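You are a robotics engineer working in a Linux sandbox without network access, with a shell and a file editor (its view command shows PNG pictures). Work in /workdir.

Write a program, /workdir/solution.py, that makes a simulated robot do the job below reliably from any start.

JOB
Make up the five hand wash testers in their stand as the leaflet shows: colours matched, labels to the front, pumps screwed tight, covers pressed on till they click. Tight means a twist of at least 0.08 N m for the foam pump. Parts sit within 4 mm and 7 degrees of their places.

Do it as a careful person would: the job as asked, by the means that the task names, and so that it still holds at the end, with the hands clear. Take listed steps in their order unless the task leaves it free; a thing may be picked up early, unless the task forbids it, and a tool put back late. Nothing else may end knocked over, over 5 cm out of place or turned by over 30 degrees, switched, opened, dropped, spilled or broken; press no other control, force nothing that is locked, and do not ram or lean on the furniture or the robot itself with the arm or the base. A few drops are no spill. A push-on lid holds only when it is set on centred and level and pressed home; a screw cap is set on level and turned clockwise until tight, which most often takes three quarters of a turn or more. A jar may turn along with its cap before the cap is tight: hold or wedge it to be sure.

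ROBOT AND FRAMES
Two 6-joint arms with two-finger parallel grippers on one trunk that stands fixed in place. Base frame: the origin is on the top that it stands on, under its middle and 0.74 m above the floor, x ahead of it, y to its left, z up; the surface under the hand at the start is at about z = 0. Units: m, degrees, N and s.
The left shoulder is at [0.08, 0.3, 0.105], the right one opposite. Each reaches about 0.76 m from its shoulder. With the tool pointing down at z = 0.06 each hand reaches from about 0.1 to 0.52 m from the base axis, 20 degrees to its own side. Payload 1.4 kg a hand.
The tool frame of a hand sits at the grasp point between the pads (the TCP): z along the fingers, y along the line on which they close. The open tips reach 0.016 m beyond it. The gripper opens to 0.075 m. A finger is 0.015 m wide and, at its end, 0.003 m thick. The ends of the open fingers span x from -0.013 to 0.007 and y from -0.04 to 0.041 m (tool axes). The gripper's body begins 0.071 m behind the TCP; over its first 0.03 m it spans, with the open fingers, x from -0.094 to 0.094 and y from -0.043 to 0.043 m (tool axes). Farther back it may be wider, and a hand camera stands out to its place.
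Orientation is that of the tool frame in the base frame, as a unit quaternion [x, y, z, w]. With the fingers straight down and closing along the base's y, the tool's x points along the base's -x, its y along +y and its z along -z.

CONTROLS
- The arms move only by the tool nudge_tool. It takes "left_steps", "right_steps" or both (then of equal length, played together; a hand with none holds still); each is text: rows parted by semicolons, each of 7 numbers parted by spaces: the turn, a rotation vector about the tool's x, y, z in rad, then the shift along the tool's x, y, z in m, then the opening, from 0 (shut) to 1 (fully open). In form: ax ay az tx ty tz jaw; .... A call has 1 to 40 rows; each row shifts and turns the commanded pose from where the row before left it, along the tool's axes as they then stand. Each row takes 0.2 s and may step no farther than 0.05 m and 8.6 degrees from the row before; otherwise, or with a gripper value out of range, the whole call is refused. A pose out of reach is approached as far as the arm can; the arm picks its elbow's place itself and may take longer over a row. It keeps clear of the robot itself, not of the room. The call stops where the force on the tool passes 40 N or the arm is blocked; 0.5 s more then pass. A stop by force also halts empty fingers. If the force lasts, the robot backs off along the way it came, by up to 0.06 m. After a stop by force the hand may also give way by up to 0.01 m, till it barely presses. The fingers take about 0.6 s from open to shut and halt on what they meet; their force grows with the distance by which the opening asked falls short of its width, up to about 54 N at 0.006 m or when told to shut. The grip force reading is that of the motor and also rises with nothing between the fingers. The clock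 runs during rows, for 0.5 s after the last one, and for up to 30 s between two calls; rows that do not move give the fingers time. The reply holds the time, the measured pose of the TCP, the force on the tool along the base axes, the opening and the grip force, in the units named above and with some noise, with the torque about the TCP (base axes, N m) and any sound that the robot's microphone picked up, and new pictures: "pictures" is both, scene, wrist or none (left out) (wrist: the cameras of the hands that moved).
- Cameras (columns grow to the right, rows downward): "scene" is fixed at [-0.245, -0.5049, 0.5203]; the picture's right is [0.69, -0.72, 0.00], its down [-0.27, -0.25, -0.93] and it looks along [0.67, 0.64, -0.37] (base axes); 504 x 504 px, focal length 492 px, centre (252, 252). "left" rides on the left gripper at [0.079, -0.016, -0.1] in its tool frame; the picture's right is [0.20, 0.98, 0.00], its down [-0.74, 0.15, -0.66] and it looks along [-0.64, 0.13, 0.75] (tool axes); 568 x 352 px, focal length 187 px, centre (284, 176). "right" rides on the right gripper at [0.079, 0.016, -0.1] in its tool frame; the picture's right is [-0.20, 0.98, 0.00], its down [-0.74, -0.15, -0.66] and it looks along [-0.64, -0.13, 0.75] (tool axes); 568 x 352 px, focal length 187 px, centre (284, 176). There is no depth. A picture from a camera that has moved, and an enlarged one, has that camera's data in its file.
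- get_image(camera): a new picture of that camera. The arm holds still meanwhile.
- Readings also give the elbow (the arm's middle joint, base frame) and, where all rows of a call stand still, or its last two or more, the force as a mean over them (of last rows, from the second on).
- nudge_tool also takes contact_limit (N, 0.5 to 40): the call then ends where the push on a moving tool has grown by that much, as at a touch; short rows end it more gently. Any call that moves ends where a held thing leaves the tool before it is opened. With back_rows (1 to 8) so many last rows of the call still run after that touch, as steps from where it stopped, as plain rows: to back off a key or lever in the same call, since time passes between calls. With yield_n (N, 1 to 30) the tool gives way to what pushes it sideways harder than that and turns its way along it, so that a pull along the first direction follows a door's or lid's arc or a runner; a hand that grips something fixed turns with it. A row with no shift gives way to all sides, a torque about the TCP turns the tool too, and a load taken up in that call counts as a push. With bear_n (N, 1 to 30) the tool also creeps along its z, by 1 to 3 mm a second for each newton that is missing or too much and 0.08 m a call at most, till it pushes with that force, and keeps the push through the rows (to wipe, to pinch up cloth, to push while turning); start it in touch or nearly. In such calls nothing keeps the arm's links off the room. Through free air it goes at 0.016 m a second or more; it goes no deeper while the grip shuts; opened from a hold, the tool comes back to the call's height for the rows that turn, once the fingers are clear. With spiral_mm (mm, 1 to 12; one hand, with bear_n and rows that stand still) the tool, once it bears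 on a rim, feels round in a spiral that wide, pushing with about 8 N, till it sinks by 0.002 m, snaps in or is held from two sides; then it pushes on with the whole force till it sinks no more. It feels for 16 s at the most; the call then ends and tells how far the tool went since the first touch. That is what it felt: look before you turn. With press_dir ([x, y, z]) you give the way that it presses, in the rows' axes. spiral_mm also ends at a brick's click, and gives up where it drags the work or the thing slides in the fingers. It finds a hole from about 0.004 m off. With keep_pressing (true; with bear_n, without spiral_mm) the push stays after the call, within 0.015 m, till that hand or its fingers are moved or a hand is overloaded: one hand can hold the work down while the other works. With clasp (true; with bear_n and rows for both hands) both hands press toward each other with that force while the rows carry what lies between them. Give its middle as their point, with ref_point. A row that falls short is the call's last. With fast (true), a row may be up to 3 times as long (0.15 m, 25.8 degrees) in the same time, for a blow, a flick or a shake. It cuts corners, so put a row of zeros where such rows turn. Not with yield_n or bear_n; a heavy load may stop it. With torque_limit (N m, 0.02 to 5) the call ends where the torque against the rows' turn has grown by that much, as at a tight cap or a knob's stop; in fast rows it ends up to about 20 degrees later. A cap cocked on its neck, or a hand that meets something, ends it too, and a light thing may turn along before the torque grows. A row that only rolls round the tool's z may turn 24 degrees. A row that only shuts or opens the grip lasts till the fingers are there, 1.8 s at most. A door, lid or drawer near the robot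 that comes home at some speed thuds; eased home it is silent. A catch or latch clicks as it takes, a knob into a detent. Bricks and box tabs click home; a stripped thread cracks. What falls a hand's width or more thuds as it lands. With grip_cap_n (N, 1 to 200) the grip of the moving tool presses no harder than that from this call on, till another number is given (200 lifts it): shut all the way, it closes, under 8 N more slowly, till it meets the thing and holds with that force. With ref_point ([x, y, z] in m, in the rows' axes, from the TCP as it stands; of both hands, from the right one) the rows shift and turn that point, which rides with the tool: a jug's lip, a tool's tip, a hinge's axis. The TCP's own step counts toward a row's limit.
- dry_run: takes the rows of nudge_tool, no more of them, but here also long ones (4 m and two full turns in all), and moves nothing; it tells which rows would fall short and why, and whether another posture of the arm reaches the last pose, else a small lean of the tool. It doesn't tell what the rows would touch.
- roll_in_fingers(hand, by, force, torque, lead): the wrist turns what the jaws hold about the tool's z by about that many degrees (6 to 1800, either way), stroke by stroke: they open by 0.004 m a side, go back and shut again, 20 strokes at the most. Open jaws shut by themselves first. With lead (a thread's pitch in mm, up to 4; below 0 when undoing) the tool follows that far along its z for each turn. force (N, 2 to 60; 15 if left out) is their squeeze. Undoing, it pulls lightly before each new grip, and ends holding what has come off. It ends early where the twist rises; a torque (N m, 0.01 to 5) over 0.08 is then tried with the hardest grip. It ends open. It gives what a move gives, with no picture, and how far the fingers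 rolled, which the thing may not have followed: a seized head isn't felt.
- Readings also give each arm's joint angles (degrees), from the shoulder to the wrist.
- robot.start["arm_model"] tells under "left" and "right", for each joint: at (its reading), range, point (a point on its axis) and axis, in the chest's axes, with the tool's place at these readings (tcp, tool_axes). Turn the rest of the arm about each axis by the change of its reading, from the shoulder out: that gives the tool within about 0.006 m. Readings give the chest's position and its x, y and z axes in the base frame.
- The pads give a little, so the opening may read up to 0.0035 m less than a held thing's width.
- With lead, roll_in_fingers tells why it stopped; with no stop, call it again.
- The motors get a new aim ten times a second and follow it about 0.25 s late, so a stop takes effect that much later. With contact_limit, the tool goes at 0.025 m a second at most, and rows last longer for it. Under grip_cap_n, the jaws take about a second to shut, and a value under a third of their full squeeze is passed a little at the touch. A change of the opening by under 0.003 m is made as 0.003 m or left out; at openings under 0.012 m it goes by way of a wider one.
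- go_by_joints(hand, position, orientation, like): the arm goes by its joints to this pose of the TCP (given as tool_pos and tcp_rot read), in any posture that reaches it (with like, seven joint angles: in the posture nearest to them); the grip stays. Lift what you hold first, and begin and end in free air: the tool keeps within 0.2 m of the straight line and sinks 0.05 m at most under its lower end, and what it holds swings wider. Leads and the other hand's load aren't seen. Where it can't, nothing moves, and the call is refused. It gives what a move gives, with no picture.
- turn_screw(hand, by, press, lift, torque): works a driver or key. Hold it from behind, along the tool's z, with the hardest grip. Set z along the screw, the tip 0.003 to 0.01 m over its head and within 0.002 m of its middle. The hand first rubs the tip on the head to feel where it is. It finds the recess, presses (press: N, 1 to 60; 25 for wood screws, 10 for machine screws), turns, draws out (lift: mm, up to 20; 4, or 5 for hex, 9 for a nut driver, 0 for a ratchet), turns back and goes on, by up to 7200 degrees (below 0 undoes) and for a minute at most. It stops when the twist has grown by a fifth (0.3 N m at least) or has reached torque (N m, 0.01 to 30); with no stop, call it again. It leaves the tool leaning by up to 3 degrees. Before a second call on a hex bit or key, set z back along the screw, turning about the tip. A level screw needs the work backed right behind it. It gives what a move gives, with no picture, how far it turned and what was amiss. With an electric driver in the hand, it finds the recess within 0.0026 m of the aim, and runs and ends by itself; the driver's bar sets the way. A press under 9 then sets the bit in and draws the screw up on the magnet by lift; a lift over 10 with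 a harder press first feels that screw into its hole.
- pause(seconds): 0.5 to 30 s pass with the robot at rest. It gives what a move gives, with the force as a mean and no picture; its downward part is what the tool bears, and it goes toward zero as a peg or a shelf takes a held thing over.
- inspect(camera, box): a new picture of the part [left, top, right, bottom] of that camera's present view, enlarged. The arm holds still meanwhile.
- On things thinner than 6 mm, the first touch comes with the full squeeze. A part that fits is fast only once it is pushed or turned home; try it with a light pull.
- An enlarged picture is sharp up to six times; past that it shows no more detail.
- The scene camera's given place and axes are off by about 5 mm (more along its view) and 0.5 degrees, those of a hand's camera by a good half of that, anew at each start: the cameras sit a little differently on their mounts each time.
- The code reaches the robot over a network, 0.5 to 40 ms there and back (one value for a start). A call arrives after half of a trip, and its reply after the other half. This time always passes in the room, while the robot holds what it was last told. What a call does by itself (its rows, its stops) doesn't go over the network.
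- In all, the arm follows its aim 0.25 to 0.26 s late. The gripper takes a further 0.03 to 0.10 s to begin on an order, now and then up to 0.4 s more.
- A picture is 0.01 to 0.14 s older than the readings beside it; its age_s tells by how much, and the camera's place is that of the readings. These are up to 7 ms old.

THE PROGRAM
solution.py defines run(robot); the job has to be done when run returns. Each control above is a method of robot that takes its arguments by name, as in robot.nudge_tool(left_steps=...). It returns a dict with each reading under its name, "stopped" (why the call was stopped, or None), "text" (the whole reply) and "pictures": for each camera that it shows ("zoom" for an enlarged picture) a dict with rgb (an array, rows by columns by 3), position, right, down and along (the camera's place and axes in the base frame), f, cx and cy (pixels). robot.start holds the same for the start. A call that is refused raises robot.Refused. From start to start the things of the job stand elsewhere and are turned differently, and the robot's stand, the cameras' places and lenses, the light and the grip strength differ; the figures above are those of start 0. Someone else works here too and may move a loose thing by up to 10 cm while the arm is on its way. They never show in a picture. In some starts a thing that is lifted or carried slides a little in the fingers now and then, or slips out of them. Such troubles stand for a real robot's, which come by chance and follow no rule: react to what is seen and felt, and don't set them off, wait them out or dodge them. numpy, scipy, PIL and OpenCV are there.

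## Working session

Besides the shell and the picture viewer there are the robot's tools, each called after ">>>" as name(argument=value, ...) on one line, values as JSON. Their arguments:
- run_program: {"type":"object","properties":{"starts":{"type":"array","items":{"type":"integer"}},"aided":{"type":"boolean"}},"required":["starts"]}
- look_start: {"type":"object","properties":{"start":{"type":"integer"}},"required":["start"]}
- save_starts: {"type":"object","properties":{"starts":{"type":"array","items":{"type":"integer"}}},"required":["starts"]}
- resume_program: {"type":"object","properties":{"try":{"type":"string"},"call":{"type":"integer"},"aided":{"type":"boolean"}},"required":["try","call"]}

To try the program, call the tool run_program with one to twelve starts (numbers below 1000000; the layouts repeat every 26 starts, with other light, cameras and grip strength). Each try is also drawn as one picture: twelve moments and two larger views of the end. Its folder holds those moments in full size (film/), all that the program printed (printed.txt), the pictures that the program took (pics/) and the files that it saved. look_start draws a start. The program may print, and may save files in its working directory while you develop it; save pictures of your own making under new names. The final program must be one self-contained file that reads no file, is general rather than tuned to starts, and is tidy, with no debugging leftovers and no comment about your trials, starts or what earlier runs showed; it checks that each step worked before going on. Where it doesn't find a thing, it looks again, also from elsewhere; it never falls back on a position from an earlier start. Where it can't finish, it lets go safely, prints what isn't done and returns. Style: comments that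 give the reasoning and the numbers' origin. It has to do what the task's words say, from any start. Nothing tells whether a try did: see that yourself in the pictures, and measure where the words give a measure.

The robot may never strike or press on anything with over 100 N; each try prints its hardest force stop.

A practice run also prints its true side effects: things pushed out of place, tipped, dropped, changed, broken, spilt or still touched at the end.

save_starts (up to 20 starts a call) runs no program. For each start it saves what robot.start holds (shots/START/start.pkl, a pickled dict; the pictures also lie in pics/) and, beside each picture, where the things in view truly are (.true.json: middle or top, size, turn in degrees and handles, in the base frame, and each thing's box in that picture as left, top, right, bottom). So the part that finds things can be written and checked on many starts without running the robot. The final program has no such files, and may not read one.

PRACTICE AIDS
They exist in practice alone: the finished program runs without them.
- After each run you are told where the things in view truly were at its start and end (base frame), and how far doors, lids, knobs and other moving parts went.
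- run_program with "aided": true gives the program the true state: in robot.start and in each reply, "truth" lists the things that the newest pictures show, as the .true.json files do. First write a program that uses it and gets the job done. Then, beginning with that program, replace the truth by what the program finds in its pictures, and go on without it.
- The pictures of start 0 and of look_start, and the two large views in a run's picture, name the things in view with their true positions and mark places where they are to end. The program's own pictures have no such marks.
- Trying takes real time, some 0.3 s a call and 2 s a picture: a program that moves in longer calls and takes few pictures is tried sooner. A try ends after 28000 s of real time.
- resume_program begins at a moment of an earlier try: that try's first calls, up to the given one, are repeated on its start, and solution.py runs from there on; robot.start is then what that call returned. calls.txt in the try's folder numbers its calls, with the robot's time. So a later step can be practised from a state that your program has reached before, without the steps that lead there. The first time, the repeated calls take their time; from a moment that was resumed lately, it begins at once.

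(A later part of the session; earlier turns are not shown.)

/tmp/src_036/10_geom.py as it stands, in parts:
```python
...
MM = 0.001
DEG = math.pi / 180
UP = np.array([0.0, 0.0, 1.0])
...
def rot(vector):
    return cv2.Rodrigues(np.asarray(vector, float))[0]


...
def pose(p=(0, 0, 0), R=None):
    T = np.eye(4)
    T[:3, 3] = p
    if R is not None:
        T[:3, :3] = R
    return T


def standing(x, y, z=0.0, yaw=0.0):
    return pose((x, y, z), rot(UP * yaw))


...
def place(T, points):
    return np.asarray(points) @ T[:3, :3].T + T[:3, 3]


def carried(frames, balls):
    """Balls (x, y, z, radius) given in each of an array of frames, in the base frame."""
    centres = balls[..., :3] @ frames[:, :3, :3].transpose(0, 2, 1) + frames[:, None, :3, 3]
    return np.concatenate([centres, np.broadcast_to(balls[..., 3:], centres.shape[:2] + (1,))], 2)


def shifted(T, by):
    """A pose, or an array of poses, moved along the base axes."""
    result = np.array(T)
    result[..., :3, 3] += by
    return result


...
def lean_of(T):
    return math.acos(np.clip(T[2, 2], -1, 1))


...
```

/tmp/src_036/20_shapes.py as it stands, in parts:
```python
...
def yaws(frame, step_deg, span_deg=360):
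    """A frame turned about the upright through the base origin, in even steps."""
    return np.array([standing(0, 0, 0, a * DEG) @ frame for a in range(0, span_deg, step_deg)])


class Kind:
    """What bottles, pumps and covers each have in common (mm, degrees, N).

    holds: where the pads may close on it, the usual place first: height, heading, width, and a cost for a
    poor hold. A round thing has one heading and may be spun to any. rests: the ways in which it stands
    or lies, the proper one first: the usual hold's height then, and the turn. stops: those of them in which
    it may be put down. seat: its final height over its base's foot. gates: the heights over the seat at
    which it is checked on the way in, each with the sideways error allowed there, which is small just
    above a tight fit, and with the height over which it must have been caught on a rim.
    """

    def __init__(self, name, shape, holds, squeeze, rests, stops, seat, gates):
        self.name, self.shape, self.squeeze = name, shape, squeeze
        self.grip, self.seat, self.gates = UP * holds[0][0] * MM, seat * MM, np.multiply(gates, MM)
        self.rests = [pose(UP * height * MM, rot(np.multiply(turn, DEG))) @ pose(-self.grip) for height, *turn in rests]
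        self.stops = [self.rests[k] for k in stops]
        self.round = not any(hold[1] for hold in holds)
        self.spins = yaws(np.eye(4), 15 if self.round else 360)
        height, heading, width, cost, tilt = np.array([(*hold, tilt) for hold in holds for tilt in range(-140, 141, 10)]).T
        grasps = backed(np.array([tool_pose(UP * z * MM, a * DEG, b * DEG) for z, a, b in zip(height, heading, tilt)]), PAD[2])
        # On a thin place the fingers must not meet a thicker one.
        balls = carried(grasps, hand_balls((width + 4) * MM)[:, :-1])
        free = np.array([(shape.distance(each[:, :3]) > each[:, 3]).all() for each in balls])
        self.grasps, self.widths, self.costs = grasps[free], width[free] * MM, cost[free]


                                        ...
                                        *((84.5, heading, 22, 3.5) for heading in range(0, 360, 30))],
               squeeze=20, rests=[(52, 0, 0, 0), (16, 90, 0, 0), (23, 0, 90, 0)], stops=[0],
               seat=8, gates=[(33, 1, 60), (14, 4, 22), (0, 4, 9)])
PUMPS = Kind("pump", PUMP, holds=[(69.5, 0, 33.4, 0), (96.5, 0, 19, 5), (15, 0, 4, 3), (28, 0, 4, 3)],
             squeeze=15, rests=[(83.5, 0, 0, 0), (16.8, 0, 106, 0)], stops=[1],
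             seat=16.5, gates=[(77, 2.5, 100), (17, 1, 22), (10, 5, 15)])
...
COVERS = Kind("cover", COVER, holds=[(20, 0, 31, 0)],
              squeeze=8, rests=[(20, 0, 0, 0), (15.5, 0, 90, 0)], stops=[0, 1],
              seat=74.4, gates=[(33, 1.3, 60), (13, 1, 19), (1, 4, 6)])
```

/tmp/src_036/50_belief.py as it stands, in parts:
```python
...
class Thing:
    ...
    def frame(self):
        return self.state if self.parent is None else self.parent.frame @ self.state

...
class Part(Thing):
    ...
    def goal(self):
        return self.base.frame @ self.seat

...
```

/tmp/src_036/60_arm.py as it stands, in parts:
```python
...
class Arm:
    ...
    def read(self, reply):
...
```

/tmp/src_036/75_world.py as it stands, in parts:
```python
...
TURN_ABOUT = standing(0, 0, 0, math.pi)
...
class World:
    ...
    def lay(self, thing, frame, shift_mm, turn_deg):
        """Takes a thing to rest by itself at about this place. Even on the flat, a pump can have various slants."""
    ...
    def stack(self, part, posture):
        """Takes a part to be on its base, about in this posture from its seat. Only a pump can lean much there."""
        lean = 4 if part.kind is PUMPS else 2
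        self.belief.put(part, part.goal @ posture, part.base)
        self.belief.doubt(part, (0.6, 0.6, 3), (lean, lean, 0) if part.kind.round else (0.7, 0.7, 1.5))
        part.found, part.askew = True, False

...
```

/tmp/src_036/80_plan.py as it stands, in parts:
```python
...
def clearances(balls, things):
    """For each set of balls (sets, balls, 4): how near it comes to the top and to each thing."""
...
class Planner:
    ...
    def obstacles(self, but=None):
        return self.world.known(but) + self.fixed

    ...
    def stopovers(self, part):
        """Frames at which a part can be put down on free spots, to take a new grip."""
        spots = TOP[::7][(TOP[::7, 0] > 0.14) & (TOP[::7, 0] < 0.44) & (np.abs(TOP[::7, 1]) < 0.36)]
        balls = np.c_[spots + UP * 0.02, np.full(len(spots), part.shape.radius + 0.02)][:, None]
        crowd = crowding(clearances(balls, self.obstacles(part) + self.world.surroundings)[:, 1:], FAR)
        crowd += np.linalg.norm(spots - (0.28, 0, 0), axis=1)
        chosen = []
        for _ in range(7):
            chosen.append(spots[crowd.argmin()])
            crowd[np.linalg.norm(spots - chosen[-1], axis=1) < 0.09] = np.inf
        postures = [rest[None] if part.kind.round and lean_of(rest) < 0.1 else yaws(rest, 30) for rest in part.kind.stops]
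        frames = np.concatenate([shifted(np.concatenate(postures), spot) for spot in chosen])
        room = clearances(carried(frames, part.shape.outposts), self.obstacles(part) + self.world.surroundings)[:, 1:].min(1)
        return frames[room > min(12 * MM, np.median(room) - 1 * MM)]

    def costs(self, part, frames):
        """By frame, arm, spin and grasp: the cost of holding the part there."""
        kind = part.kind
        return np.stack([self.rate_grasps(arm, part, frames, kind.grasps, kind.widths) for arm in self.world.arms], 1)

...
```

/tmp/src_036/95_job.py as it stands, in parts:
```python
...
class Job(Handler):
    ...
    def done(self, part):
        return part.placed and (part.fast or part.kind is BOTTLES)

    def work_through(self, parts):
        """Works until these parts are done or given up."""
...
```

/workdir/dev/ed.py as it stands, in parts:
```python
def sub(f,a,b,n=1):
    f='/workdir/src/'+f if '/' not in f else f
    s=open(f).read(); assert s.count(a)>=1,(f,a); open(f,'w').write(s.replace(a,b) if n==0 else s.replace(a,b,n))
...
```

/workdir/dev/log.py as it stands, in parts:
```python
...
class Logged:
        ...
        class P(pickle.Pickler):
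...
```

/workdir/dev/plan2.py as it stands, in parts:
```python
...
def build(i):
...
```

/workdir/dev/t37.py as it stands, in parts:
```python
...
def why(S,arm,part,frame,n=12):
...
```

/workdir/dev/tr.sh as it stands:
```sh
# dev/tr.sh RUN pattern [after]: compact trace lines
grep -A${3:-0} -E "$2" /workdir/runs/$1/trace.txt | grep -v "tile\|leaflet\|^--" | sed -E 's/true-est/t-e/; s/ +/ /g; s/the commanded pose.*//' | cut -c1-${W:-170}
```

>>> run_program(starts=[79,80,81,82,85,86,88,89,91,93], aided=true)

```text
start 79: the program ran to its end; ended at 1443 s after 1103 calls; force stops 0; side effects: none; picture: runs/036_start79/film.png
truly, at the start (base frame, m): tester stand middle [0.319, 0.051, 0.017], turned -91.0 degrees; tester bottle middle [0.502, 0.119, 0.044], turned -78.0 degrees; tester bottle middle [0.495, 0.298, 0.044], turned 12.0 degrees; tester bottle middle [0.241, 0.229, 0.044], turned 2.0 degrees; tester bottle middle [0.512, 0.225, 0.044], turned 94.0 degrees; tester bottle middle [0.419, -0.004, 0.044], turned 155.0 degrees; foam pump middle [0.5, -0.055, 0.065], turned -90.0 degrees; pump cover middle [0.445, 0.229, 0.017], turned 79.0 degrees; foam pump middle [0.512, -0.261, 0.022], turned -121.0 degrees; pump cover middle [0.431, 0.163, 0.017], turned 105.0 degrees; foam pump middle [0.5, -0.005, 0.065], turned 10.0 degrees; pump cover middle [0.431, 0.298, 0.017], turned 105.0 degrees; foam pump middle [0.5, -0.105, 0.065], turned 60.0 degrees; pump cover middle [0.427, 0.086, 0.017], turned -153.0 degrees; foam pump middle [0.5, -0.155, 0.065], turned 110.0 degrees; pump cover middle [0.332, 0.387, 0.017], turned -160.0 degrees
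truly, at the end (base frame, m): tester stand middle [0.319, 0.051, 0.017], turned -91.0 degrees; tester bottle middle [0.321, 0.203, 0.052], turned -89.0 degrees; tester bottle middle [0.32, 0.127, 0.052], turned -91.0 degrees; tester bottle middle [0.319, 0.052, 0.052], turned -91.0 degrees; tester bottle middle [0.318, -0.025, 0.052], turned -90.0 degrees; tester bottle middle [0.318, -0.101, 0.052], turned -90.0 degrees; foam pump middle [0.321, 0.203, 0.075], turned -114.0 degrees; pump cover middle [0.321, 0.203, 0.116], turned 35.0 degrees; foam pump middle [0.32, 0.127, 0.075], turned -113.0 degrees; pump cover middle [0.32, 0.127, 0.116], turned 136.0 degrees; foam pump middle [0.319, 0.052, 0.075], turned -40.0 degrees; pump cover middle [0.319, 0.052, 0.116], turned -10.0 degrees; foam pump middle [0.318, -0.025, 0.075], turned 91.0 degrees; pump cover middle [0.318, -0.025, 0.116], turned -121.0 degrees; foam pump middle [0.318, -0.101, 0.075], turned 57.0 degrees; pump cover middle [0.318, -0.101, 0.116], turned -55.0 degrees
All five testers are made up.
cpu 226 wall 1887

start 80: the program ran to its end; ended at 1382 s after 1095 calls; force stops 0; side effects: none; picture: runs/036_start80/film.png
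truly, at the start (base frame, m): tester stand middle [0.239, 0.097, 0.017], turned -93.0 degrees; tester bottle middle [0.531, 0.359, 0.044], turned 148.0 degrees; tester bottle middle [0.422, 0.091, 0.044], turned -129.0 degrees; tester bottle middle [0.48, -0.197, 0.044], turned -22.0 degrees; tester bottle middle [0.442, 0.365, 0.044], turned -85.0 degrees; tester bottle middle [0.424, 0.165, 0.044], turned 29.0 degrees; foam pump middle [0.4, -0.055, 0.065], turned -90.0 degrees; pump cover middle [0.332, 0.232, 0.017], turned 116.0 degrees; foam pump middle [0.406, -0.272, 0.022], turned -173.0 degrees; pump cover middle [0.359, 0.152, 0.017], turned 87.0 degrees; foam pump middle [0.4, -0.005, 0.065], turned 10.0 degrees; pump cover middle [0.403, 0.228, 0.017], turned 91.0 degrees; foam pump middle [0.4, -0.105, 0.065], turned 60.0 degrees; pump cover middle [0.318, 0.063, 0.017], turned 90.0 degrees; foam pump middle [0.4, -0.155, 0.065], turned 110.0 degrees; pump cover middle [0.338, 0.329, 0.017], turned 107.0 degrees
truly, at the end (base frame, m): tester stand middle [0.239, 0.097, 0.017], turned -93.0 degrees; tester bottle middle [0.247, 0.249, 0.052], turned -93.0 degrees; tester bottle middle [0.244, 0.172, 0.052], turned -91.0 degrees; tester bottle middle [0.239, 0.097, 0.052], turned -92.0 degrees; tester bottle middle [0.236, 0.02, 0.052], turned -94.0 degrees; tester bottle middle [0.232, -0.056, 0.052], turned -93.0 degrees; foam pump middle [0.247, 0.249, 0.075], turned -65.0 degrees; pump cover middle [0.247, 0.249, 0.116], turned 40.0 degrees; foam pump middle [0.244, 0.172, 0.075], turned 123.0 degrees; pump cover middle [0.244, 0.172, 0.116], turned 108.0 degrees; foam pump middle [0.239, 0.097, 0.075], turned -5.0 degrees; pump cover middle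 [0.239, 0.097, 0.116], turned 41.0 degrees; foam pump middle [0.236, 0.02, 0.075], turned 58.0 degrees; pump cover middle [0.236, 0.02, 0.116], turned 132.0 degrees; foam pump middle [0.232, -0.056, 0.075], turned 115.0 degrees; pump cover middle [0.232, -0.056, 0.116], turned 62.0 degrees
All five testers are made up.
cpu 208 wall 1799

start 81: the program ran to its end; ended at 1404 s after 1125 calls; force stops 0; side effects: none; picture: runs/036_start81/film.png
truly, at the start (base frame, m): tester stand middle [0.196, 0.067, 0.017], turned -90.0 degrees; tester bottle middle [0.361, 0.172, 0.044], turned -175.0 degrees; tester bottle middle [0.366, 0.368, 0.044], turned 177.0 degrees; tester bottle middle [0.222, -0.221, 0.044], turned -145.0 degrees; tester bottle middle [0.48, 0.376, 0.044], turned -154.0 degrees; tester bottle middle [0.352, 0.299, 0.044], turned 166.0 degrees; foam pump middle [0.364, -0.059, 0.065], turned -95.0 degrees; pump cover middle [0.339, 0.227, 0.017], turned 108.0 degrees; foam pump middle [0.352, -0.208, 0.065], turned -44.0 degrees; pump cover middle [0.317, 0.121, 0.017], turned 86.0 degrees; foam pump middle [0.368, -0.009, 0.065], turned 5.0 degrees; pump cover middle [0.27, 0.272, 0.017], turned 85.0 degrees; foam pump middle [0.36, -0.109, 0.065], turned 55.0 degrees; pump cover middle [0.273, -0.012, 0.017], turned 125.0 degrees; foam pump middle [0.356, -0.159, 0.065], turned 105.0 degrees; pump cover middle [0.286, 0.333, 0.017], turned 76.0 degrees
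truly, at the end (base frame, m): tester stand middle [0.196, 0.067, 0.017], turned -90.0 degrees; tester bottle middle [0.197, 0.218, 0.052], turned -91.0 degrees; tester bottle middle [0.196, 0.142, 0.052], turned -91.0 degrees; tester bottle middle [0.196, 0.067, 0.052], turned -90.0 degrees; tester bottle middle [0.195, -0.01, 0.052], turned -90.0 degrees; tester bottle middle [0.195, -0.086, 0.052], turned -91.0 degrees; foam pump middle [0.197, 0.218, 0.075], turned -107.0 degrees; pump cover middle [0.197, 0.218, 0.116], turned 63.0 degrees; foam pump middle [0.196, 0.142, 0.075], turned -75.0 degrees; pump cover middle [0.196, 0.142, 0.116], turned 73.0 degrees; foam pump middle [0.196, 0.067, 0.075], turned 9.0 degrees; pump cover middle [0.196, 0.067, 0.116], turned 73.0 degrees; foam pump middle [0.195, -0.01, 0.075], turned 60.0 degrees; pump cover middle [0.195, -0.01, 0.116], turned 144.0 degrees; foam pump middle [0.195, -0.086, 0.075], turned 122.0 degrees; pump cover middle [0.195, -0.086, 0.116], turned 34.0 degrees
All five testers are made up.
cpu 218 wall 1823

start 82: the program ran to its end; ended at 1806 s after 1394 calls; force stops 0; side effects: none; picture: runs/036_start82/film.png
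truly, at the start (base frame, m): tester stand middle [0.249, 0.087, 0.017], turned -97.0 degrees; tester bottle middle [0.263, -0.159, 0.044], turned -173.0 degrees; tester bottle middle [0.363, 0.034, 0.044], turned -50.0 degrees; tester bottle middle [0.438, 0.257, 0.044], turned 76.0 degrees; tester bottle middle [0.465, 0.165, 0.044], turned 156.0 degrees; foam pump middle [0.453, -0.02, 0.065], turned -90.0 degrees; pump cover middle [0.362, 0.231, 0.017], turned -143.0 degrees; foam pump middle [0.473, -0.208, 0.022], turned 53.0 degrees; pump cover middle [0.437, 0.099, 0.017], turned 88.0 degrees; foam pump middle [0.453, 0.03, 0.065], turned 10.0 degrees; pump cover middle [0.384, 0.341, 0.017], turned 101.0 degrees; foam pump middle [0.453, -0.07, 0.065], turned 60.0 degrees; pump cover middle [0.397, 0.154, 0.017], turned 102.0 degrees; foam pump middle [0.453, -0.12, 0.065], turned 110.0 degrees; pump cover middle [0.499, 0.383, 0.017], turned 52.0 degrees; figure four tile middle [0.36, -0.328, 0.032], turned -90.0 degrees
truly, at the end (base frame, m): tester stand middle [0.249, 0.087, 0.017], turned -97.0 degrees; tester bottle middle [0.267, 0.238, 0.052], turned -96.0 degrees; tester bottle middle [0.257, 0.162, 0.052], turned -97.0 degrees; tester bottle middle [0.249, 0.087, 0.052], turned -97.0 degrees; tester bottle middle [0.24, 0.011, 0.052], turned -97.0 degrees; tester bottle middle [0.231, -0.065, 0.052], turned -97.0 degrees; foam pump middle [0.267, 0.238, 0.075], turned 14.0 degrees; pump cover middle [0.267, 0.238, 0.116], turned -93.0 degrees; foam pump middle [0.257, 0.162, 0.075], turned -134.0 degrees; pump cover middle [0.257, 0.162, 0.116], turned 126.0 degrees; foam pump middle [0.249, 0.087, 0.075], turned -16.0 degrees; pump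 cover middle [0.249, 0.087, 0.116], turned 51.0 degrees; foam pump middle [0.24, 0.011, 0.075], turned 72.0 degrees; pump cover middle [0.24, 0.011, 0.116], turned 118.0 degrees; foam pump middle [0.231, -0.065, 0.075], turned 168.0 degrees; pump cover middle [0.231, -0.065, 0.116], turned -60.0 degrees
All five testers are made up.
cpu 293 wall 2336

start 85: the program ran to its end; ended at 1502 s after 1243 calls; force stops 0; side effects: none; picture: runs/036_start85/film.png
truly, at the start (base frame, m): tester stand middle [0.246, 0.131, 0.017], turned -97.0 degrees; tester bottle middle [0.341, 0.048, 0.044], turned -94.0 degrees; tester bottle middle [0.436, 0.237, 0.044], turned 81.0 degrees; tester bottle middle [0.192, 0.369, 0.044], turned -9.0 degrees; tester bottle middle [0.45, 0.374, 0.044], turned 176.0 degrees; foam pump middle [0.431, 0.001, 0.065], turned -89.0 degrees; pump cover middle [0.375, 0.267, 0.017], turned 92.0 degrees; foam pump middle [0.433, -0.149, 0.065], turned -39.0 degrees; pump cover middle [0.451, 0.136, 0.017], turned 119.0 degrees; foam pump middle [0.43, 0.051, 0.065], turned 11.0 degrees; pump cover middle [0.303, 0.405, 0.017], turned 110.0 degrees; foam pump middle [0.432, -0.049, 0.065], turned 61.0 degrees; pump cover middle [0.367, 0.149, 0.017], turned 86.0 degrees; foam pump middle [0.433, -0.099, 0.065], turned 111.0 degrees; pump cover middle [0.38, 0.339, 0.017], turned -28.0 degrees; figure nine tile middle [0.406, -0.306, 0.032], turned -90.0 degrees
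truly, at the end (base frame, m): tester stand middle [0.246, 0.131, 0.017], turned -97.0 degrees; tester bottle middle [0.264, 0.283, 0.052], turned -97.0 degrees; tester bottle middle [0.254, 0.206, 0.052], turned -97.0 degrees; tester bottle middle [0.246, 0.131, 0.052], turned -97.0 degrees; tester bottle middle [0.236, 0.055, 0.052], turned -96.0 degrees; tester bottle middle [0.229, -0.02, 0.052], turned -96.0 degrees; foam pump middle [0.264, 0.283, 0.075], turned -5.0 degrees; pump cover middle [0.264, 0.283, 0.116], turned 50.0 degrees; foam pump middle [0.254, 0.206, 0.075], turned -38.0 degrees; pump cover middle [0.254, 0.206, 0.116], turned 35.0 degrees; foam pump middle [0.246, 0.131, 0.075], turned -30.0 degrees; pump cover middle [0.246, 0.131, 0.116], turned 97.0 degrees; foam pump middle [0.236, 0.055, 0.075], turned 81.0 degrees; pump cover middle [0.236, 0.055, 0.116], turned 6.0 degrees; foam pump middle [0.229, -0.02, 0.075], turned 103.0 degrees; pump cover middle [0.229, -0.02, 0.116], turned -111.0 degrees
something is in the left hand's way
the right arm was held up
All five testers are made up.
cpu 240 wall 1922

start 86: the program ran to its end; ended at 1459 s after 1196 calls; force stops 0; side effects: none; picture: runs/036_start86/film.png
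truly, at the start (base frame, m): tester stand middle [0.302, 0.087, 0.017], turned -95.0 degrees; tester bottle middle [0.52, 0.146, 0.044], turned -98.0 degrees; tester bottle middle [0.508, 0.381, 0.044], turned -173.0 degrees; tester bottle middle [0.479, 0.086, 0.044], turned 3.0 degrees; tester bottle middle [0.496, 0.246, 0.044], turned -102.0 degrees; tester bottle middle [0.298, 0.342, 0.044], turned 10.0 degrees; foam pump middle [0.5, -0.055, 0.065], turned -90.0 degrees; pump cover middle [0.398, 0.222, 0.017], turned 108.0 degrees; foam pump middle [0.496, -0.268, 0.017], turned -122.0 degrees; pump cover middle [0.408, 0.14, 0.017], turned 105.0 degrees; foam pump middle [0.5, -0.005, 0.065], turned 10.0 degrees; pump cover middle [0.379, 0.352, 0.017], turned 55.0 degrees; foam pump middle [0.5, -0.105, 0.065], turned 60.0 degrees; pump cover middle [0.388, 0.08, 0.017], turned 171.0 degrees; foam pump middle [0.5, -0.155, 0.065], turned 110.0 degrees; pump cover middle [0.436, 0.336, 0.017], turned 86.0 degrees
truly, at the end (base frame, m): tester stand middle [0.302, 0.087, 0.017], turned -95.0 degrees; tester bottle middle [0.315, 0.239, 0.052], turned -94.0 degrees; tester bottle middle [0.308, 0.162, 0.052], turned -94.0 degrees; tester bottle middle [0.302, 0.087, 0.052], turned -95.0 degrees; tester bottle middle [0.295, 0.012, 0.052], turned -95.0 degrees; tester bottle middle [0.289, -0.065, 0.052], turned -94.0 degrees; foam pump middle [0.315, 0.239, 0.075], turned -122.0 degrees; pump cover middle [0.315, 0.239, 0.116], turned 138.0 degrees; foam pump middle [0.308, 0.162, 0.075], turned -144.0 degrees; pump cover middle [0.308, 0.162, 0.116], turned 21.0 degrees; foam pump middle [0.302, 0.087, 0.075], turned -35.0 degrees; pump cover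 middle [0.302, 0.087, 0.116], turned -11.0 degrees; foam pump middle [0.295, 0.012, 0.075], turned 99.0 degrees; pump cover middle [0.295, 0.012, 0.116], turned -114.0 degrees; foam pump middle [0.289, -0.065, 0.075], turned 122.0 degrees; pump cover middle [0.289, -0.065, 0.116], turned 27.0 degrees
All five testers are made up.
cpu 271 wall 1994

start 88: the program ran to its end; ended at 1410 s after 1116 calls; force stops 0; side effects: none; picture: runs/036_start88/film.png
truly, at the start (base frame, m): tester stand middle [0.335, 0.07, 0.017], turned -90.0 degrees; tester bottle middle [0.499, 0.081, 0.044], turned -169.0 degrees; tester bottle middle [0.414, 0.368, 0.044], turned -2.0 degrees; tester bottle middle [0.227, 0.019, 0.044], turned 11.0 degrees; tester bottle middle [0.524, 0.197, 0.044], turned -115.0 degrees; tester bottle middle [0.484, 0.367, 0.044], turned -137.0 degrees; foam pump middle [0.445, -0.072, 0.065], turned -90.0 degrees; pump cover middle [0.465, 0.235, 0.017], turned 94.0 degrees; foam pump middle [0.444, -0.222, 0.065], turned -40.0 degrees; pump cover middle [0.455, 0.15, 0.017], turned 79.0 degrees; foam pump middle [0.445, -0.022, 0.065], turned 10.0 degrees; pump cover middle [0.339, 0.323, 0.017], turned 58.0 degrees; foam pump middle [0.445, -0.122, 0.065], turned 60.0 degrees; pump cover middle [0.439, 0.044, 0.017], turned 12.0 degrees; foam pump middle [0.444, -0.172, 0.065], turned 110.0 degrees; pump cover middle [0.28, 0.365, 0.017], turned 107.0 degrees
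truly, at the end (base frame, m): tester stand middle [0.335, 0.07, 0.017], turned -90.0 degrees; tester bottle middle [0.334, 0.221, 0.052], turned -90.0 degrees; tester bottle middle [0.341, 0.359, 0.016], turned -130.0 degrees; tester bottle middle [0.335, 0.07, 0.052], turned -89.0 degrees; tester bottle middle [0.335, -0.006, 0.052], turned -91.0 degrees; tester bottle middle [0.335, -0.083, 0.052], turned -90.0 degrees; foam pump middle [0.334, 0.221, 0.075], turned -150.0 degrees; pump cover middle [0.334, 0.221, 0.116], turned 50.0 degrees; foam pump middle [0.444, -0.221, 0.065], turned -40.0 degrees; pump cover middle [0.455, 0.15, 0.017], turned 79.0 degrees; foam pump middle [0.335, 0.07, 0.075], turned -31.0 degrees; pump cover middle [0.335, 0.07, 0.116], turned -5.0 degrees; foam pump middle [0.335, -0.006, 0.075], turned 49.0 degrees; pump cover middle [0.335, -0.006, 0.116], turned 24.0 degrees; foam pump middle [0.335, -0.083, 0.075], turned 120.0 degrees; pump cover middle [0.335, -0.083, 0.116], turned -25.0 degrees
the left arm stopped: stopped in row 5 (left hand): the held thing left the tool; the commanded pose is now the measured one
no hand can bring the yellow bottle to its place
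no hand can bring the yellow bottle to its place
no hand can bring the yellow bottle to its place
no hand can bring the yellow bottle to its place
the left arm stopped: stopped in row 6 (left hand): the held thing left the tool; the commanded pose is now the measured one
the left arm stopped: stopped in row 7 (left hand): the held thing left the tool; the commanded pose is now the measured one
the pink cover is not as it was
no hand can bring the green cover to its place
Not done: yellow bottle, yellow cover, yellow pump
cpu 239 wall 1797

start 89: the program ran to its end; ended at 1255 s after 985 calls; force stops 0; side effects: none; picture: runs/036_start89/film.png
truly, at the start (base frame, m): tester stand middle [0.302, 0.144, 0.017], turned -88.0 degrees; tester bottle middle [0.441, 0.41, 0.044], turned 119.0 degrees; tester bottle middle [0.187, 0.401, 0.044], turned 112.0 degrees; tester bottle middle [0.165, 0.065, 0.044], turned 40.0 degrees; tester bottle middle [0.549, 0.399, 0.044], turned 121.0 degrees; tester bottle middle [0.461, 0.277, 0.044], turned 83.0 degrees; foam pump middle [0.457, -0.012, 0.065], turned -92.0 degrees; pump cover middle [0.383, 0.265, 0.017], turned 71.0 degrees; foam pump middle [0.451, -0.209, 0.022], turned 134.0 degrees; pump cover middle [0.473, 0.156, 0.017], turned 41.0 degrees; foam pump middle [0.459, 0.038, 0.065], turned 8.0 degrees; pump cover middle [0.402, 0.323, 0.017], turned 74.0 degrees; foam pump middle [0.455, -0.062, 0.065], turned 58.0 degrees; pump cover middle [0.41, 0.103, 0.017], turned 87.0 degrees; foam pump middle [0.453, -0.112, 0.065], turned 108.0 degrees; pump cover middle [0.273, 0.447, 0.017], turned 97.0 degrees
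truly, at the end (base frame, m): tester stand middle [0.302, 0.144, 0.017], turned -88.0 degrees; tester bottle middle [0.295, 0.296, 0.052], turned -87.0 degrees; tester bottle middle [0.299, 0.219, 0.052], turned -88.0 degrees; tester bottle middle [0.302, 0.143, 0.052], turned -87.0 degrees; tester bottle middle [0.485, 0.364, 0.016], turned 123.0 degrees; tester bottle middle [0.308, -0.009, 0.052], turned -88.0 degrees; foam pump middle [0.295, 0.296, 0.075], turned -105.0 degrees; pump cover middle [0.295, 0.296, 0.116], turned 4.0 degrees; foam pump middle [0.299, 0.219, 0.075], turned 94.0 degrees; pump cover middle [0.299, 0.219, 0.116], turned -52.0 degrees; foam pump middle [0.302, 0.143, 0.075], turned -14.0 degrees; pump cover middle [0.302, 0.143, 0.116], turned -24.0 degrees; foam pump middle [0.454, -0.062, 0.065], turned 58.0 degrees; pump cover middle [0.41, 0.103, 0.017], turned 87.0 degrees; foam pump middle [0.308, -0.009, 0.075], turned 143.0 degrees; pump cover middle [0.308, -0.009, 0.116], turned -52.0 degrees
the left arm stopped: stopped in row 6 (left hand): the held thing left the tool; the commanded pose is now the measured one
no hand can bring the blue bottle to its place
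no hand can bring the blue bottle to its place
no hand can bring the blue bottle to its place
no hand can bring the blue bottle to its place
the rack has been moved
Not done: blue bottle, blue cover, blue pump
cpu 234 wall 1671

start 91: the program ran to its end; ended at 1526 s after 1154 calls; force stops 0; side effects: none; picture: runs/036_start91/film.png
truly, at the start (base frame, m): tester stand middle [0.288, 0.056, 0.017], turned -78.0 degrees; tester bottle middle [0.559, 0.341, 0.044], turned 144.0 degrees; tester bottle middle [0.42, 0.41, 0.044], turned -84.0 degrees; tester bottle middle [0.489, 0.199, 0.044], turned 112.0 degrees; tester bottle middle [0.487, 0.31, 0.044], turned 90.0 degrees; tester bottle middle [0.263, 0.355, 0.044], turned -14.0 degrees; foam pump middle [0.442, -0.078, 0.065], turned -78.0 degrees; pump cover middle [0.399, 0.231, 0.017], turned 94.0 degrees; foam pump middle [0.473, -0.225, 0.065], turned -28.0 degrees; pump cover middle [0.4, 0.115, 0.017], turned 75.0 degrees; foam pump middle [0.511, 0.083, 0.022], turned 62.0 degrees; pump cover middle [0.388, 0.3, 0.017], turned 96.0 degrees; foam pump middle [0.452, -0.127, 0.065], turned 72.0 degrees; pump cover middle [0.434, 0.047, 0.017], turned -40.0 degrees; foam pump middle [0.463, -0.176, 0.065], turned 122.0 degrees; pump cover middle [0.354, 0.382, 0.017], turned 81.0 degrees
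truly, at the end (base frame, m): tester stand middle [0.288, 0.056, 0.017], turned -78.0 degrees; tester bottle middle [0.256, 0.205, 0.052], turned -77.0 degrees; tester bottle middle [0.273, 0.13, 0.052], turned -77.0 degrees; tester bottle middle [0.289, 0.056, 0.052], turned -78.0 degrees; tester bottle middle [0.305, -0.019, 0.052], turned -78.0 degrees; tester bottle middle [0.322, -0.093, 0.052], turned -78.0 degrees; foam pump middle [0.256, 0.205, 0.075], turned -86.0 degrees; pump cover middle [0.256, 0.205, 0.116], turned 95.0 degrees; foam pump middle [0.273, 0.13, 0.075], turned 31.0 degrees; pump cover middle [0.273, 0.13, 0.116], turned 93.0 degrees; foam pump middle [0.289, 0.056, 0.075], turned -115.0 degrees; pump cover middle [0.289, 0.056, 0.116], turned 71.0 degrees; foam pump middle [0.305, -0.019, 0.075], turned 101.0 degrees; pump cover middle [0.305, -0.019, 0.116], turned 0.0 degrees; foam pump middle [0.322, -0.093, 0.075], turned -92.0 degrees; pump cover middle [0.322, -0.093, 0.116], turned -18.0 degrees
the orange cover is not as it was
All five testers are made up.
cpu 238 wall 1951

start 93: the program ran to its end; ended at 1334 s after 1064 calls; force stops 0; side effects: none; picture: runs/036_start93/film.png
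truly, at the start (base frame, m): tester stand middle [0.223, 0.166, 0.017], turned -92.0 degrees; tester bottle middle [0.311, 0.064, 0.044], turned 136.0 degrees; tester bottle middle [0.416, 0.389, 0.044], turned -28.0 degrees; tester bottle middle [0.352, 0.15, 0.044], turned -6.0 degrees; tester bottle middle [0.406, 0.295, 0.044], turned 118.0 degrees; tester bottle middle [0.172, 0.417, 0.044], turned 89.0 degrees; foam pump middle [0.406, 0.036, 0.065], turned -91.0 degrees; pump cover middle [0.335, 0.332, 0.017], turned 85.0 degrees; foam pump middle [0.383, -0.178, 0.018], turned -155.0 degrees; pump cover middle [0.335, 0.258, 0.017], turned -37.0 degrees; foam pump middle [0.407, 0.086, 0.065], turned 9.0 degrees; pump cover middle [0.317, 0.39, 0.017], turned 82.0 degrees; foam pump middle [0.405, -0.014, 0.065], turned 59.0 degrees; pump cover middle [0.347, 0.203, 0.017], turned 96.0 degrees; foam pump middle [0.404, -0.064, 0.065], turned 109.0 degrees; pump cover middle [0.361, 0.459, 0.017], turned -173.0 degrees
truly, at the end (base frame, m): tester stand middle [0.223, 0.166, 0.017], turned -92.0 degrees; tester bottle middle [0.227, 0.318, 0.052], turned -91.0 degrees; tester bottle middle [0.225, 0.242, 0.052], turned -90.0 degrees; tester bottle middle [0.223, 0.166, 0.052], turned -90.0 degrees; tester bottle middle [0.221, 0.09, 0.052], turned -92.0 degrees; foam pump middle [0.227, 0.318, 0.075], turned 60.0 degrees; pump cover middle [0.227, 0.318, 0.116], turned 124.0 degrees; foam pump middle [0.225, 0.242, 0.075], turned -149.0 degrees; pump cover middle [0.225, 0.242, 0.116], turned 7.0 degrees; foam pump middle [0.223, 0.166, 0.075], turned 7.0 degrees; pump cover middle [0.223, 0.166, 0.116], turned 33.0 degrees; foam pump middle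 [0.221, 0.09, 0.075], turned 42.0 degrees; pump cover middle [0.221, 0.09, 0.116], turned 118.0 degrees; pump cover middle [0.218, 0.014, 0.116], turned 90.0 degrees; figure seven tile middle [0.307, -0.347, 0.032], turned -91.0 degrees; figure four tile middle [0.31, -0.235, 0.032], turned -91.0 degrees
All five testers are made up.
cpu 198 wall 1748
```

```bash
cd /workdir; for s in 88 89; do echo == $s; grep -B4 -A3 -E "left the tool|no hand|has been moved" runs/036_start$s/trace.txt | grep -v "tile\|leaflet\|^--\|shift" | sed -E 's/true-est/t-e/; s/ +/ /g; s/the commanded pose.*//' | cut -c1-230; done
```

```text
== 88
 159s c92 held 31.6 share 0.74 0.0 0.6 1.0 / -0.2 -0.1 0.2 t-e [1.1, -2.6, 0.3] z0.059 yaw-4.0 tilt0
 159s c92 to home tilt 10
 165s c97 !! send the left arm stopped: stopped in row 5 (left hand): the held thing left the tool; 
 166s c99 TRUE NEW tester bottle [341.0, 359.0, 16.0] -130.0 90
 166s c99 TRUE NEW pump cover [326.0, 304.0, 17.0] 71.0 0
 166s c101 LOOKED ROUND from 98 ['yellow bottle'] [] [('yellow bottle', True, [371.7, 333.1, 15.9], 90, 't-e [2.1, -2.3, 0.1] z0.016 yaw-130.0 tilt90')]
 377s c302 gate 33.0 OK n 2 -0.9 -0.3 32.8 / -0.2 0.3 0.2 t-e [2.7, -1.0, -1.7] z0.083 yaw-90.0 tilt1
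 380s c305 gate 14.0 OK n 0 -0.1 0.7 13.1 / 0.3 0.1 -0.0 t-e [1.3, -1.5, -2.1] z0.063 yaw-90.0 tilt0
 382s c308 gate 0.0 OK n 0 0.8 0.5 1.2 / 0.1 -0.1 -0.3 t-e [1.3, -0.5, -1.1] z0.052 yaw-90.0 tilt0
 386s c312 measure orange bottle 0.8 lean 1 share 0.82 twist 0.04 t-e [1.2, -0.7, -0.7] z0.052 yaw-90.0 tilt0
 386s c312 !! advance no hand can bring the yellow bottle to its place
 396s c320 LOOKED ROUND from 312 ['yellow bottle'] [] [('yellow bottle', True, [372.5, 331.2, 16.1], 90, 't-e [1.9, 0.4, -0.1] z0.016 yaw-130.0 tilt90')]
 396s c320 !! advance no hand can bring the yellow bottle to its place
 396s c323 LOOKED ROUND from 320 ['yellow bottle'] [] [('yellow bottle', True, [372.2, 331.2, 16.0], 90, 't-e [1.9, -0.0, -0.0] z0.016 yaw-130.0 tilt90')]
 396s c323 !! advance no hand can bring the yellow bottle to its place
 396s c326 LOOKED ROUND from 323 ['yellow bottle'] [] [('yellow bottle', True, [371.6, 331.2, 16.0], 90, 't-e [2.7, 0.2, -0.0] z0.016 yaw-130.0 tilt90')]
 396s c326 !! advance no hand can bring the yellow bottle to its place
 396s c329 LOOKED ROUND from 326 ['yellow bottle'] [] [('yellow bottle', True, [371.9, 331.4, 16.0], 90, 't-e [2.3, -0.2, -0.0] z0.016 yaw-130.0 tilt90')]
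 396s c329 TAKE orange pump right cost 2.4 w 33 tilt 20 lean 0 facing 0.0 [441.3, -171.8, 14.9] t-e [2.8, -0.1, -0.7] z0.065 yaw110.0 tilt0
 906s c643 measure green pump 0.2 lean 0 share 0.81 twist -0.01 t-e [2.6, -0.8, -1.7] z0.075 yaw-30.0 tilt0
 909s c645 fast True
 909s c645 TAKE pink pump left cost 3.5 w 33 tilt 30 lean 0 facing 0.0 [442.0, -71.4, 14.6] t-e [2.9, -0.5, -0.4] z0.065 yaw-90.0 tilt0
 933s c666 !! send the left arm stopped: stopped in row 6 (left hand): the held thing left the tool; 
 944s c676 LOOKED ROUND from 667 ['pink pump'] [] [('pink pump', True, [443.0, -72.1, 13.8], 0, 't-e [2.1, -0.7, 0.4] z0.065 yaw-85.0 tilt0')]
 944s c676 TAKE pink pump left cost 4.1 w 33 tilt 40 lean 0 facing 0.0 [443.0, -72.1, 13.8] t-e [2.1, -0.7, 0.4] z0.065 yaw-85.0 tilt0
 968s c693 !! send the left arm stopped: stopped in row 7 (left hand): the held thing left the tool; 
 969s c697 LOOKED ROUND from 694 ['pink pump'] [] [('pink pump', True, [442.3, -70.5, 14.4], 0, 't-e [1.8, -0.5, -0.2] z0.065 yaw-86.0 tilt0')]
 969s c697 TAKE pink pump left cost 3.9 w 33 tilt 40 lean 0 facing 0.0 [442.3, -70.5, 14.4] t-e [1.8, -0.5, -0.2] z0.065 yaw-86.0 tilt0
 987s c716 held 32.4 share 0.68 -1.2 0.5 -0.7 / 0.1 0.2 -1.1 t-e [3.1, -0.1, -0.7] z0.14 yaw-86.0 tilt0
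 1327s c1034 ['heard: snap']
 1330s c1038 measure orange cover -0.4 lean 1 share 0.88 twist -0.04 t-e [2.4, 0.4, -1.1] z0.116 yaw-25.0 tilt0
 1330s c1038 fast True force 18.5
 1330s c1038 !! advance no hand can bring the green cover to its place
 1351s c1050 LOOKED ROUND from 1038 ['green cover'] [] [('green cover', True, [325.0, 306.3, -0.0], 0, 't-e [1.0, -2.3, -0.1] z0.017 yaw71.0 tilt0')]
 1351s c1050 TAKE green cover left cost 0.6 w 31 tilt 20 lean 0 facing 0.0 [325.0, 306.3, -0.0] t-e [1.0, -2.3, -0.1] z0.017 yaw71.0 tilt0
 1366s c1067 held 29.6 share 0.76 -0.2 0.6 -0.1 / -0.7 0.4 -1.4 t-e [1.2, -2.3, -0.1] z0.039 yaw71.0 tilt1
== 89
 264s c242 held 45.7 share 0.81 -0.5 0.1 0.3 / 0.9 -0.2 0.1 t-e [-1.3, 0.6, 0.8] z0.057 yaw120.0 tilt1
 264s c242 to ('stopover', [170.0, -20.0, 0.0], 0) tilt 30
 272s c247 !! send the left arm stopped: stopped in row 6 (left hand): the held thing left the tool; 
 273s c249 TRUE NEW tester bottle [485.0, 364.0, 16.0] 123.0 90
 279s c255 LOOKED ROUND from 248 ['blue bottle'] [] [('blue bottle', True, [522.5, 385.5, 16.0], 90, 't-e [-0.9, 1.5, 0.0] z0.016 yaw123.0 tilt90')]
 279s c255 !! advance no hand can bring the blue bottle to its place
 279s c258 LOOKED ROUND from 255 ['blue bottle'] [] [('blue bottle', True, [523.1, 384.3, 16.0], 90, 't-e [-1.1, 2.1, 0.0] z0.016 yaw123.0 tilt90')]
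 279s c258 !! advance no hand can bring the blue bottle to its place
 279s c261 LOOKED ROUND from 258 ['blue bottle'] [('blue', np.float32(1.0))] [('blue bottle', True, [522.9, 384.3, 16.0], 90, 't-e [-1.0, 2.1, 0.0] z0.016 yaw123.0 tilt90')]
 279s c261 !! advance no hand can bring the blue bottle to its place
 279s c264 LOOKED ROUND from 261 ['blue bottle'] [('blue', np.float32(1.0))] [('blue bottle', True, [522.3, 384.9, 16.0], 90, 't-e [-0.6, 1.9, 0.0] z0.016 yaw123.0 tilt90')]
 279s c264 !! advance no hand can bring the blue bottle to its place
 279s c267 LOOKED ROUND from 264 ['blue bottle'] [('blue', np.float32(1.0))] [('blue bottle', True, [522.1, 384.9, 16.0], 90, 't-e [-0.4, 2.0, 0.0] z0.016 yaw123.0 tilt90')]
 279s c267 TAKE yellow pump right cost 13.7 w 4 tilt 16 lean 106 facing 0.0 [493.5, -224.6, 37.0] t-e [4.2, 1.7, -0.6] z0.022 yaw134.0 tilt106
 1060s c778 fast True force 15.9
 1060s c778 TAKE yellow cover left cost 0.2 w 31 tilt 10 lean 0 facing 0.0 [471.6, 154.2, -0.6] t-e [1.4, 1.9, 0.5] z0.017 yaw41.0 tilt0
 1069s c790 RELOCATE rack 0.15 True
 1069s c790 !! follow_up the rack has been moved
 1072s c791 TAKE pink cover left cost 0.2 w 31 tilt 10 lean 0 facing 0.0 [382.9, 263.6, 0.0] t-e [0.0, 1.3, -0.1] z0.017 yaw71.0 tilt0
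 1087s c807 held 29.9 share 0.85 -0.4 0.2 1.4 / -0.5 0.6 -1.0 t-e [-0.9, 0.1, -0.0] z0.034 yaw67.0 tilt1
 1087s c807 to home tilt 10
```

```bash
cd /workdir && python3 - <<'E'
import sys; sys.path.insert(0,'dev')
from ed import *
sub('80_plan.py','''        postures = [rest[None] if part.kind.round and lean_of(rest) < 0.1 else yaws(rest, 30) for rest in part.kind.stops]
        frames = np.concatenate([shifted(np.concatenate(postures), spot) for spot in chosen])
''','''        # It is stood up if it can stand. If it can't, or is lying anyway, it may be laid down with the same side up.
        proper, *lying = part.kind.rests
        postures = [] if part.kind is PUMPS else [yaws(proper, 360 if part.kind.round else 30)]
        if part.kind is PUMPS or not part.upright:
            lying += [rest @ TURN_ABOUT for rest in lying]
            postures.append(yaws(max(lying, key=lambda rest: rest[2, :3] @ part.frame[2, :3]), 30))
        frames = np.concatenate([shifted(np.concatenate(postures), spot) for spot in chosen])
''')
sub('20_shapes.py','''or lies, the proper one first: the usual hold's height then, and the turn. stops: those of them in which
    it may be put down. seat: its final height over its base's foot. gates: the heights over the seat at
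    which it is checked on the way in, each with the sideways error allowed there, which is small just
    above a tight fit, and with the height over which it must have been caught on a rim.''','''or lies, the proper one first: the usual hold's height then, and the turn. seat: its final height over its
    base's foot. gates: the heights over the seat at which it is checked on the way in, each with the sideways
    error allowed there, which is small just above a tight fit, and with the height over which it must have
    been caught on a rim.''')
sub('20_shapes.py','rests, stops, seat','rests, seat')
sub('20_shapes.py','''        self.stops = [self.rests[k] for k in stops]
''','')
sub('20_shapes.py',' stops=[0],','');sub('20_shapes.py',' stops=[1],','');sub('20_shapes.py',' stops=[0, 1],','')
E
cat > dev/t40.py <<'E'
# offline: random drops; is there a plan?
import sys; A=sys.argv[1:]; sys.argv=sys.argv[:1]
exec(open('/workdir/dev/plan2.py').read())
kind=A[0]; rng=np.random.default_rng(int(A[1])); print_=print
for n in range(int(A[2])):
    i=rng.choice([1,2,4,5,6,8,9,11,13,14,15,19,20,24]); out=[]; S=build(i); W=S.world; P=S.planner
    order={'b':0,'p':1,'c':2,'u':2}[kind]; groups=[W.bottles,W.pumps,W.covers]
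    for g in groups[:order]:
        for p in g: W.stack(p,np.eye(4)); p.fast=True
    g=list(groups[order]); rng.shuffle(g); part=g[0]
    for p in g[1:1+rng.integers(5)]: W.stack(p,np.eye(4)); p.fast=True
    a,b=part.frame[:3,3],part.goal[:3,3]
    while True:
        c=(a+(b-a)*rng.uniform()+rng.normal(size=3)*.05)*(1,1,0); rest=part.kind.rests[1+(kind=='b' and rng.uniform()<.2)]
        if kind=='u': rest=pose(UP*.0342,rot((0,math.pi,0)))
        T=standing(*c,rng.uniform(0,7))@shifted(rest,-place(rest,part.shape.middle)*(1,1,0))
        if kind=='b' and rng.uniform()<.5: T=T@TURN_ABOUT
        pts=np.vstack([part.shape.outposts,(part.shape.outposts+np.r_[part.shape.middle,0])/2,[np.r_[part.shape.middle,.012]]])
        if clearances(carried(T[None],pts),P.obstacles(part)+W.surroundings)[0,1:].min()>0: break
    W.lay(part,T,1,1); t=time.time()
    def print(*a): out.append('<<'+str(a[0])[:12]+'>>')
    try: S.work_through([part])
    except Trouble as e: print(e)
    print=print_
    near=clearances(carried(T[None],pts),P.obstacles(part)+W.surroundings)[0,1:]; k=near.argmin(); L=P.obstacles(part)+W.surroundings
    print(i,'OK' if S.done(part) else 'FAIL','%.0fs'%(time.time()-t),np.round(c[:2]/MM).astype(int),'neck %.0f'%(math.atan2(T[1,2],T[0,2])/DEG),'near',L[k].name or k-len(L),'%.0f'%(near[k]/MM),*[o.split('[')[0] if o[0] in 'bpc' else '>' if o[0]=='-' else o for o in out],flush=True)
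E
(timeout 500 python3 dev/t40.py b 1 14 > /tmp/a.txt 2>&1 & timeout 500 python3 dev/t40.py b 2 14 > /tmp/b.txt 2>&1; wait); cat /tmp/a.txt /tmp/b.txt | cut -c1-170
```

```text
9 FAIL 12s [ 45 132] neck 172 near stand 30 bl6.8 > <<the left arm>>
24 FAIL 2s [414 137] neck 13 near blue cover 13 <<no hand can >>
19 OK 5s [386  73] neck -164 near blue cover 4 br6.6 > br2.0 home t50
14 OK 3s [331 227] neck -73 near green cover 13 br18.2 > bl0.9
15 OK 10s [234 456] neck 89 near stand 30 bl12.7 > br6.1 > bl0.0
2 OK 3s [311 161] neck 75 near stand 9 bl4.0 home t50
20 OK 11s [280 346] neck -67 near stand 30 bl11.2 > br6.7 > br0.0
6 OK 3s [277 306] neck -65 near orange cover 25 bl7.2 home t50
11 OK 6s [367 176] neck -109 near stand 7 bl9.3 > br2.0 home t50
8 OK 3s [381  22] neck 156 near stand 8 br8.6 home t40
9 OK 4s [345 216] neck 97 near green cover 1 bl8.4 > bl0.0
13 OK 12s [447 386] neck -7 near stand 30 bl11.5 > br6.7 > bl0.0
19 OK 10s [212 333] neck 42 near stand 23 bl12.9 > br6.7 > bl0.1
1 OK 6s [229  72] neck -75 near stand 25 br8.1 > bl0.4
19 OK 12s [397 -10] neck 81 near blue cover 7 br11.1 > br6.1 > br0.1
2 OK 13s [414 360] neck 106 near stand 30 bl12.3 > br6.7 > br0.0
14 OK 7s [348 167] neck -88 near blue cover 7 bl12.2 > bl7.5 > bl0.0
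15 OK 5s [394 321] neck -140 near pink cover 17 bl6.9 > br2.7 home t50
24 OK 4s [459 344] neck -172 near stand 30 bl6.4 > bl2.3 home t50
14 OK 6s [338 153] neck 24 near yellow cover 4 bl13.5 > bl8.9 > bl0.1
1 OK 9s [256 318] neck 85 near stand 29 bl11.3 > bl6.8 > bl0.0
5 OK 9s [296 291] neck -67 near green cover 19 bl11.2 > br6.7 > bl0.1
8 FAIL 2s [439 301] neck -161 near orange cover 9 <<no hand can >>
14 OK 3s [ 141 -155] neck -54 near stand 4 br12.2 > br0.4
15 OK 11s [365 147] neck 13 near rack 22 bl15.6 > br6.6 > bl0.0
6 FAIL 2s [130 -24] neck -177 near -9 21 <<no hand can >>
8 OK 11s [206  98] neck 146 near stand 11 br11.5 > br6.7 > br0.1
8 OK 5s [399  10] neck 152 near rack 10 br7.6 > bl0.1
```

```bash
cd /workdir && python3 - <<'E'
s=open('dev/t40.py').read()
s=s.replace("    try: S.work_through([part])","    if len(A)>3 and str(n) not in A[3:]: print=print_; continue\n    if len(A)>3: print=print_; why(S,W.arms[0],part,T,5); why(S,W.arms[1],part,T,3); print('take',(P.costs(part,T[None])[0]).min((1,2)),'goal',P.costs(part,part.goal[None])[0].min((1,2)))\n    try: S.work_through([part])")
w=open('dev/t37.py').read(); w=w[w.index('def why'):w.index('out=[]; S=build')]
s=s.replace("kind=A[0];",w+"kind=A[0];")
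open('dev/t40.py','w').write(s)
E
python3 dev/t40.py b 1 14 0 1 | cut -c1-150; python3 dev/t40.py b 2 14 8 11 | cut -c1-150
```

```text
    z84 tilt0 toward82 xz0.0 hard9 top@0 room20 j4@2
    z52 tilt0 toward82 xz0.0 hard9 top@0 room18 j4@2
    z52 tilt10 toward-8 xz0.2 hard8 top@0 room19 j4@2
    z84 tilt10 toward-8 xz0.2 hard8 top@0 room19 j4@2
    z52 tilt20 toward-8 xz0.3 hard7 top@0 room17 j4@2
    z52 tilt10 toward172 xz0.2 hard-5 fixed1@0 room15 j4@2
    z52 tilt20 toward172 xz0.3 hard-14 yellow bottle@0 room17 j4@2
    z52 tilt0 toward82 xz0.0 hard-15 fixed0@2 room12 j4@2
take [0.26  inf] goal [0.53 0.  ]
the left arm has no clear way
9 FAIL 11s [ 45 132] neck 172 near stand 30 bl6.8 >
    z52 tilt10 toward13 xz-0.2 hard-2 blue cover@0 room20 j4@2
    z52 tilt20 toward13 xz-0.3 hard-5 blue cover@0 room33 j4@2
    z52 tilt30 toward13 xz-0.5 hard-7 blue cover@0 room45 j4@2
    z84 tilt10 toward13 xz-0.2 hard-7 orange bottle@0 room17 j4@2
    z52 tilt40 toward13 xz-0.6 hard-8 blue cover@0 room45 j5@2
    z52 tilt30 toward13 xz-0.5 hard-7 blue cover@0 room17 j3@3
    z52 tilt40 toward13 xz-0.6 hard-9 stand@0 room39 j3@3
    z52 tilt20 toward13 xz0.3 hard-12 blue cover@0 room-16 j6@0
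take [inf inf] goal [0.05 0.05]
no hand can bring the blue bottle to its place
24 FAIL 2s [414 137] neck 13 near blue cover 13
    z84 tilt40 toward19 xz-0.6 hard-3 stand@0 room37 j3@0
    z52 tilt40 toward19 xz-0.6 hard-9 orange cover@3 room42 j3@1
    z84 tilt50 toward19 xz-0.8 hard-9 stand@3 room26 j3@1
    z52 tilt30 toward19 xz-0.5 hard-9 orange cover@0 room54 j3@0
    z52 tilt20 toward19 xz-0.3 hard-10 orange cover@0 room42 j4@2
    z84 tilt50 toward19 xz0.8 hard-30 stand@0 room-16 j6@0
    z52 tilt70 toward19 xz-0.9 hard-51 top@0 room4 j3@3
    z84 tilt70 toward19 xz-0.9 hard-51 top@0 room23 j3@3
take [inf inf] goal [0.   1.62]
no hand can bring the yellow bottle to its place
8 FAIL 2s [439 301] neck -161 near orange cover 9
    z52 tilt10 toward-177 xz0.2 hard-4 blue bottle@0 room11 j4@2
    z52 tilt20 toward-177 xz-0.3 hard-12 blue bottle@0 room7 j4@2
    z52 tilt10 toward-177 xz-0.2 hard-13 fixed0@3 room12 j4@2
    z52 tilt0 toward93 xz0.0 hard-17 fixed0@2 room14 j4@2
    z52 tilt20 toward-177 xz0.3 hard-18 blue bottle@0 room7 j4@2
    z52 tilt10 toward-177 xz-0.2 hard-13 fixed0@3 room4 j6@2
    z52 tilt20 toward-177 xz-0.3 hard-15 blue bottle@0 room-5 j6@2
    z52 tilt10 toward-177 xz0.2 hard-16 fixed0@3 room12 j4@2
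take [inf inf] goal [0.05 0.11]
no hand can bring the green bottle to its place
6 FAIL 2s [130 -24] neck -177 near -9 21
```

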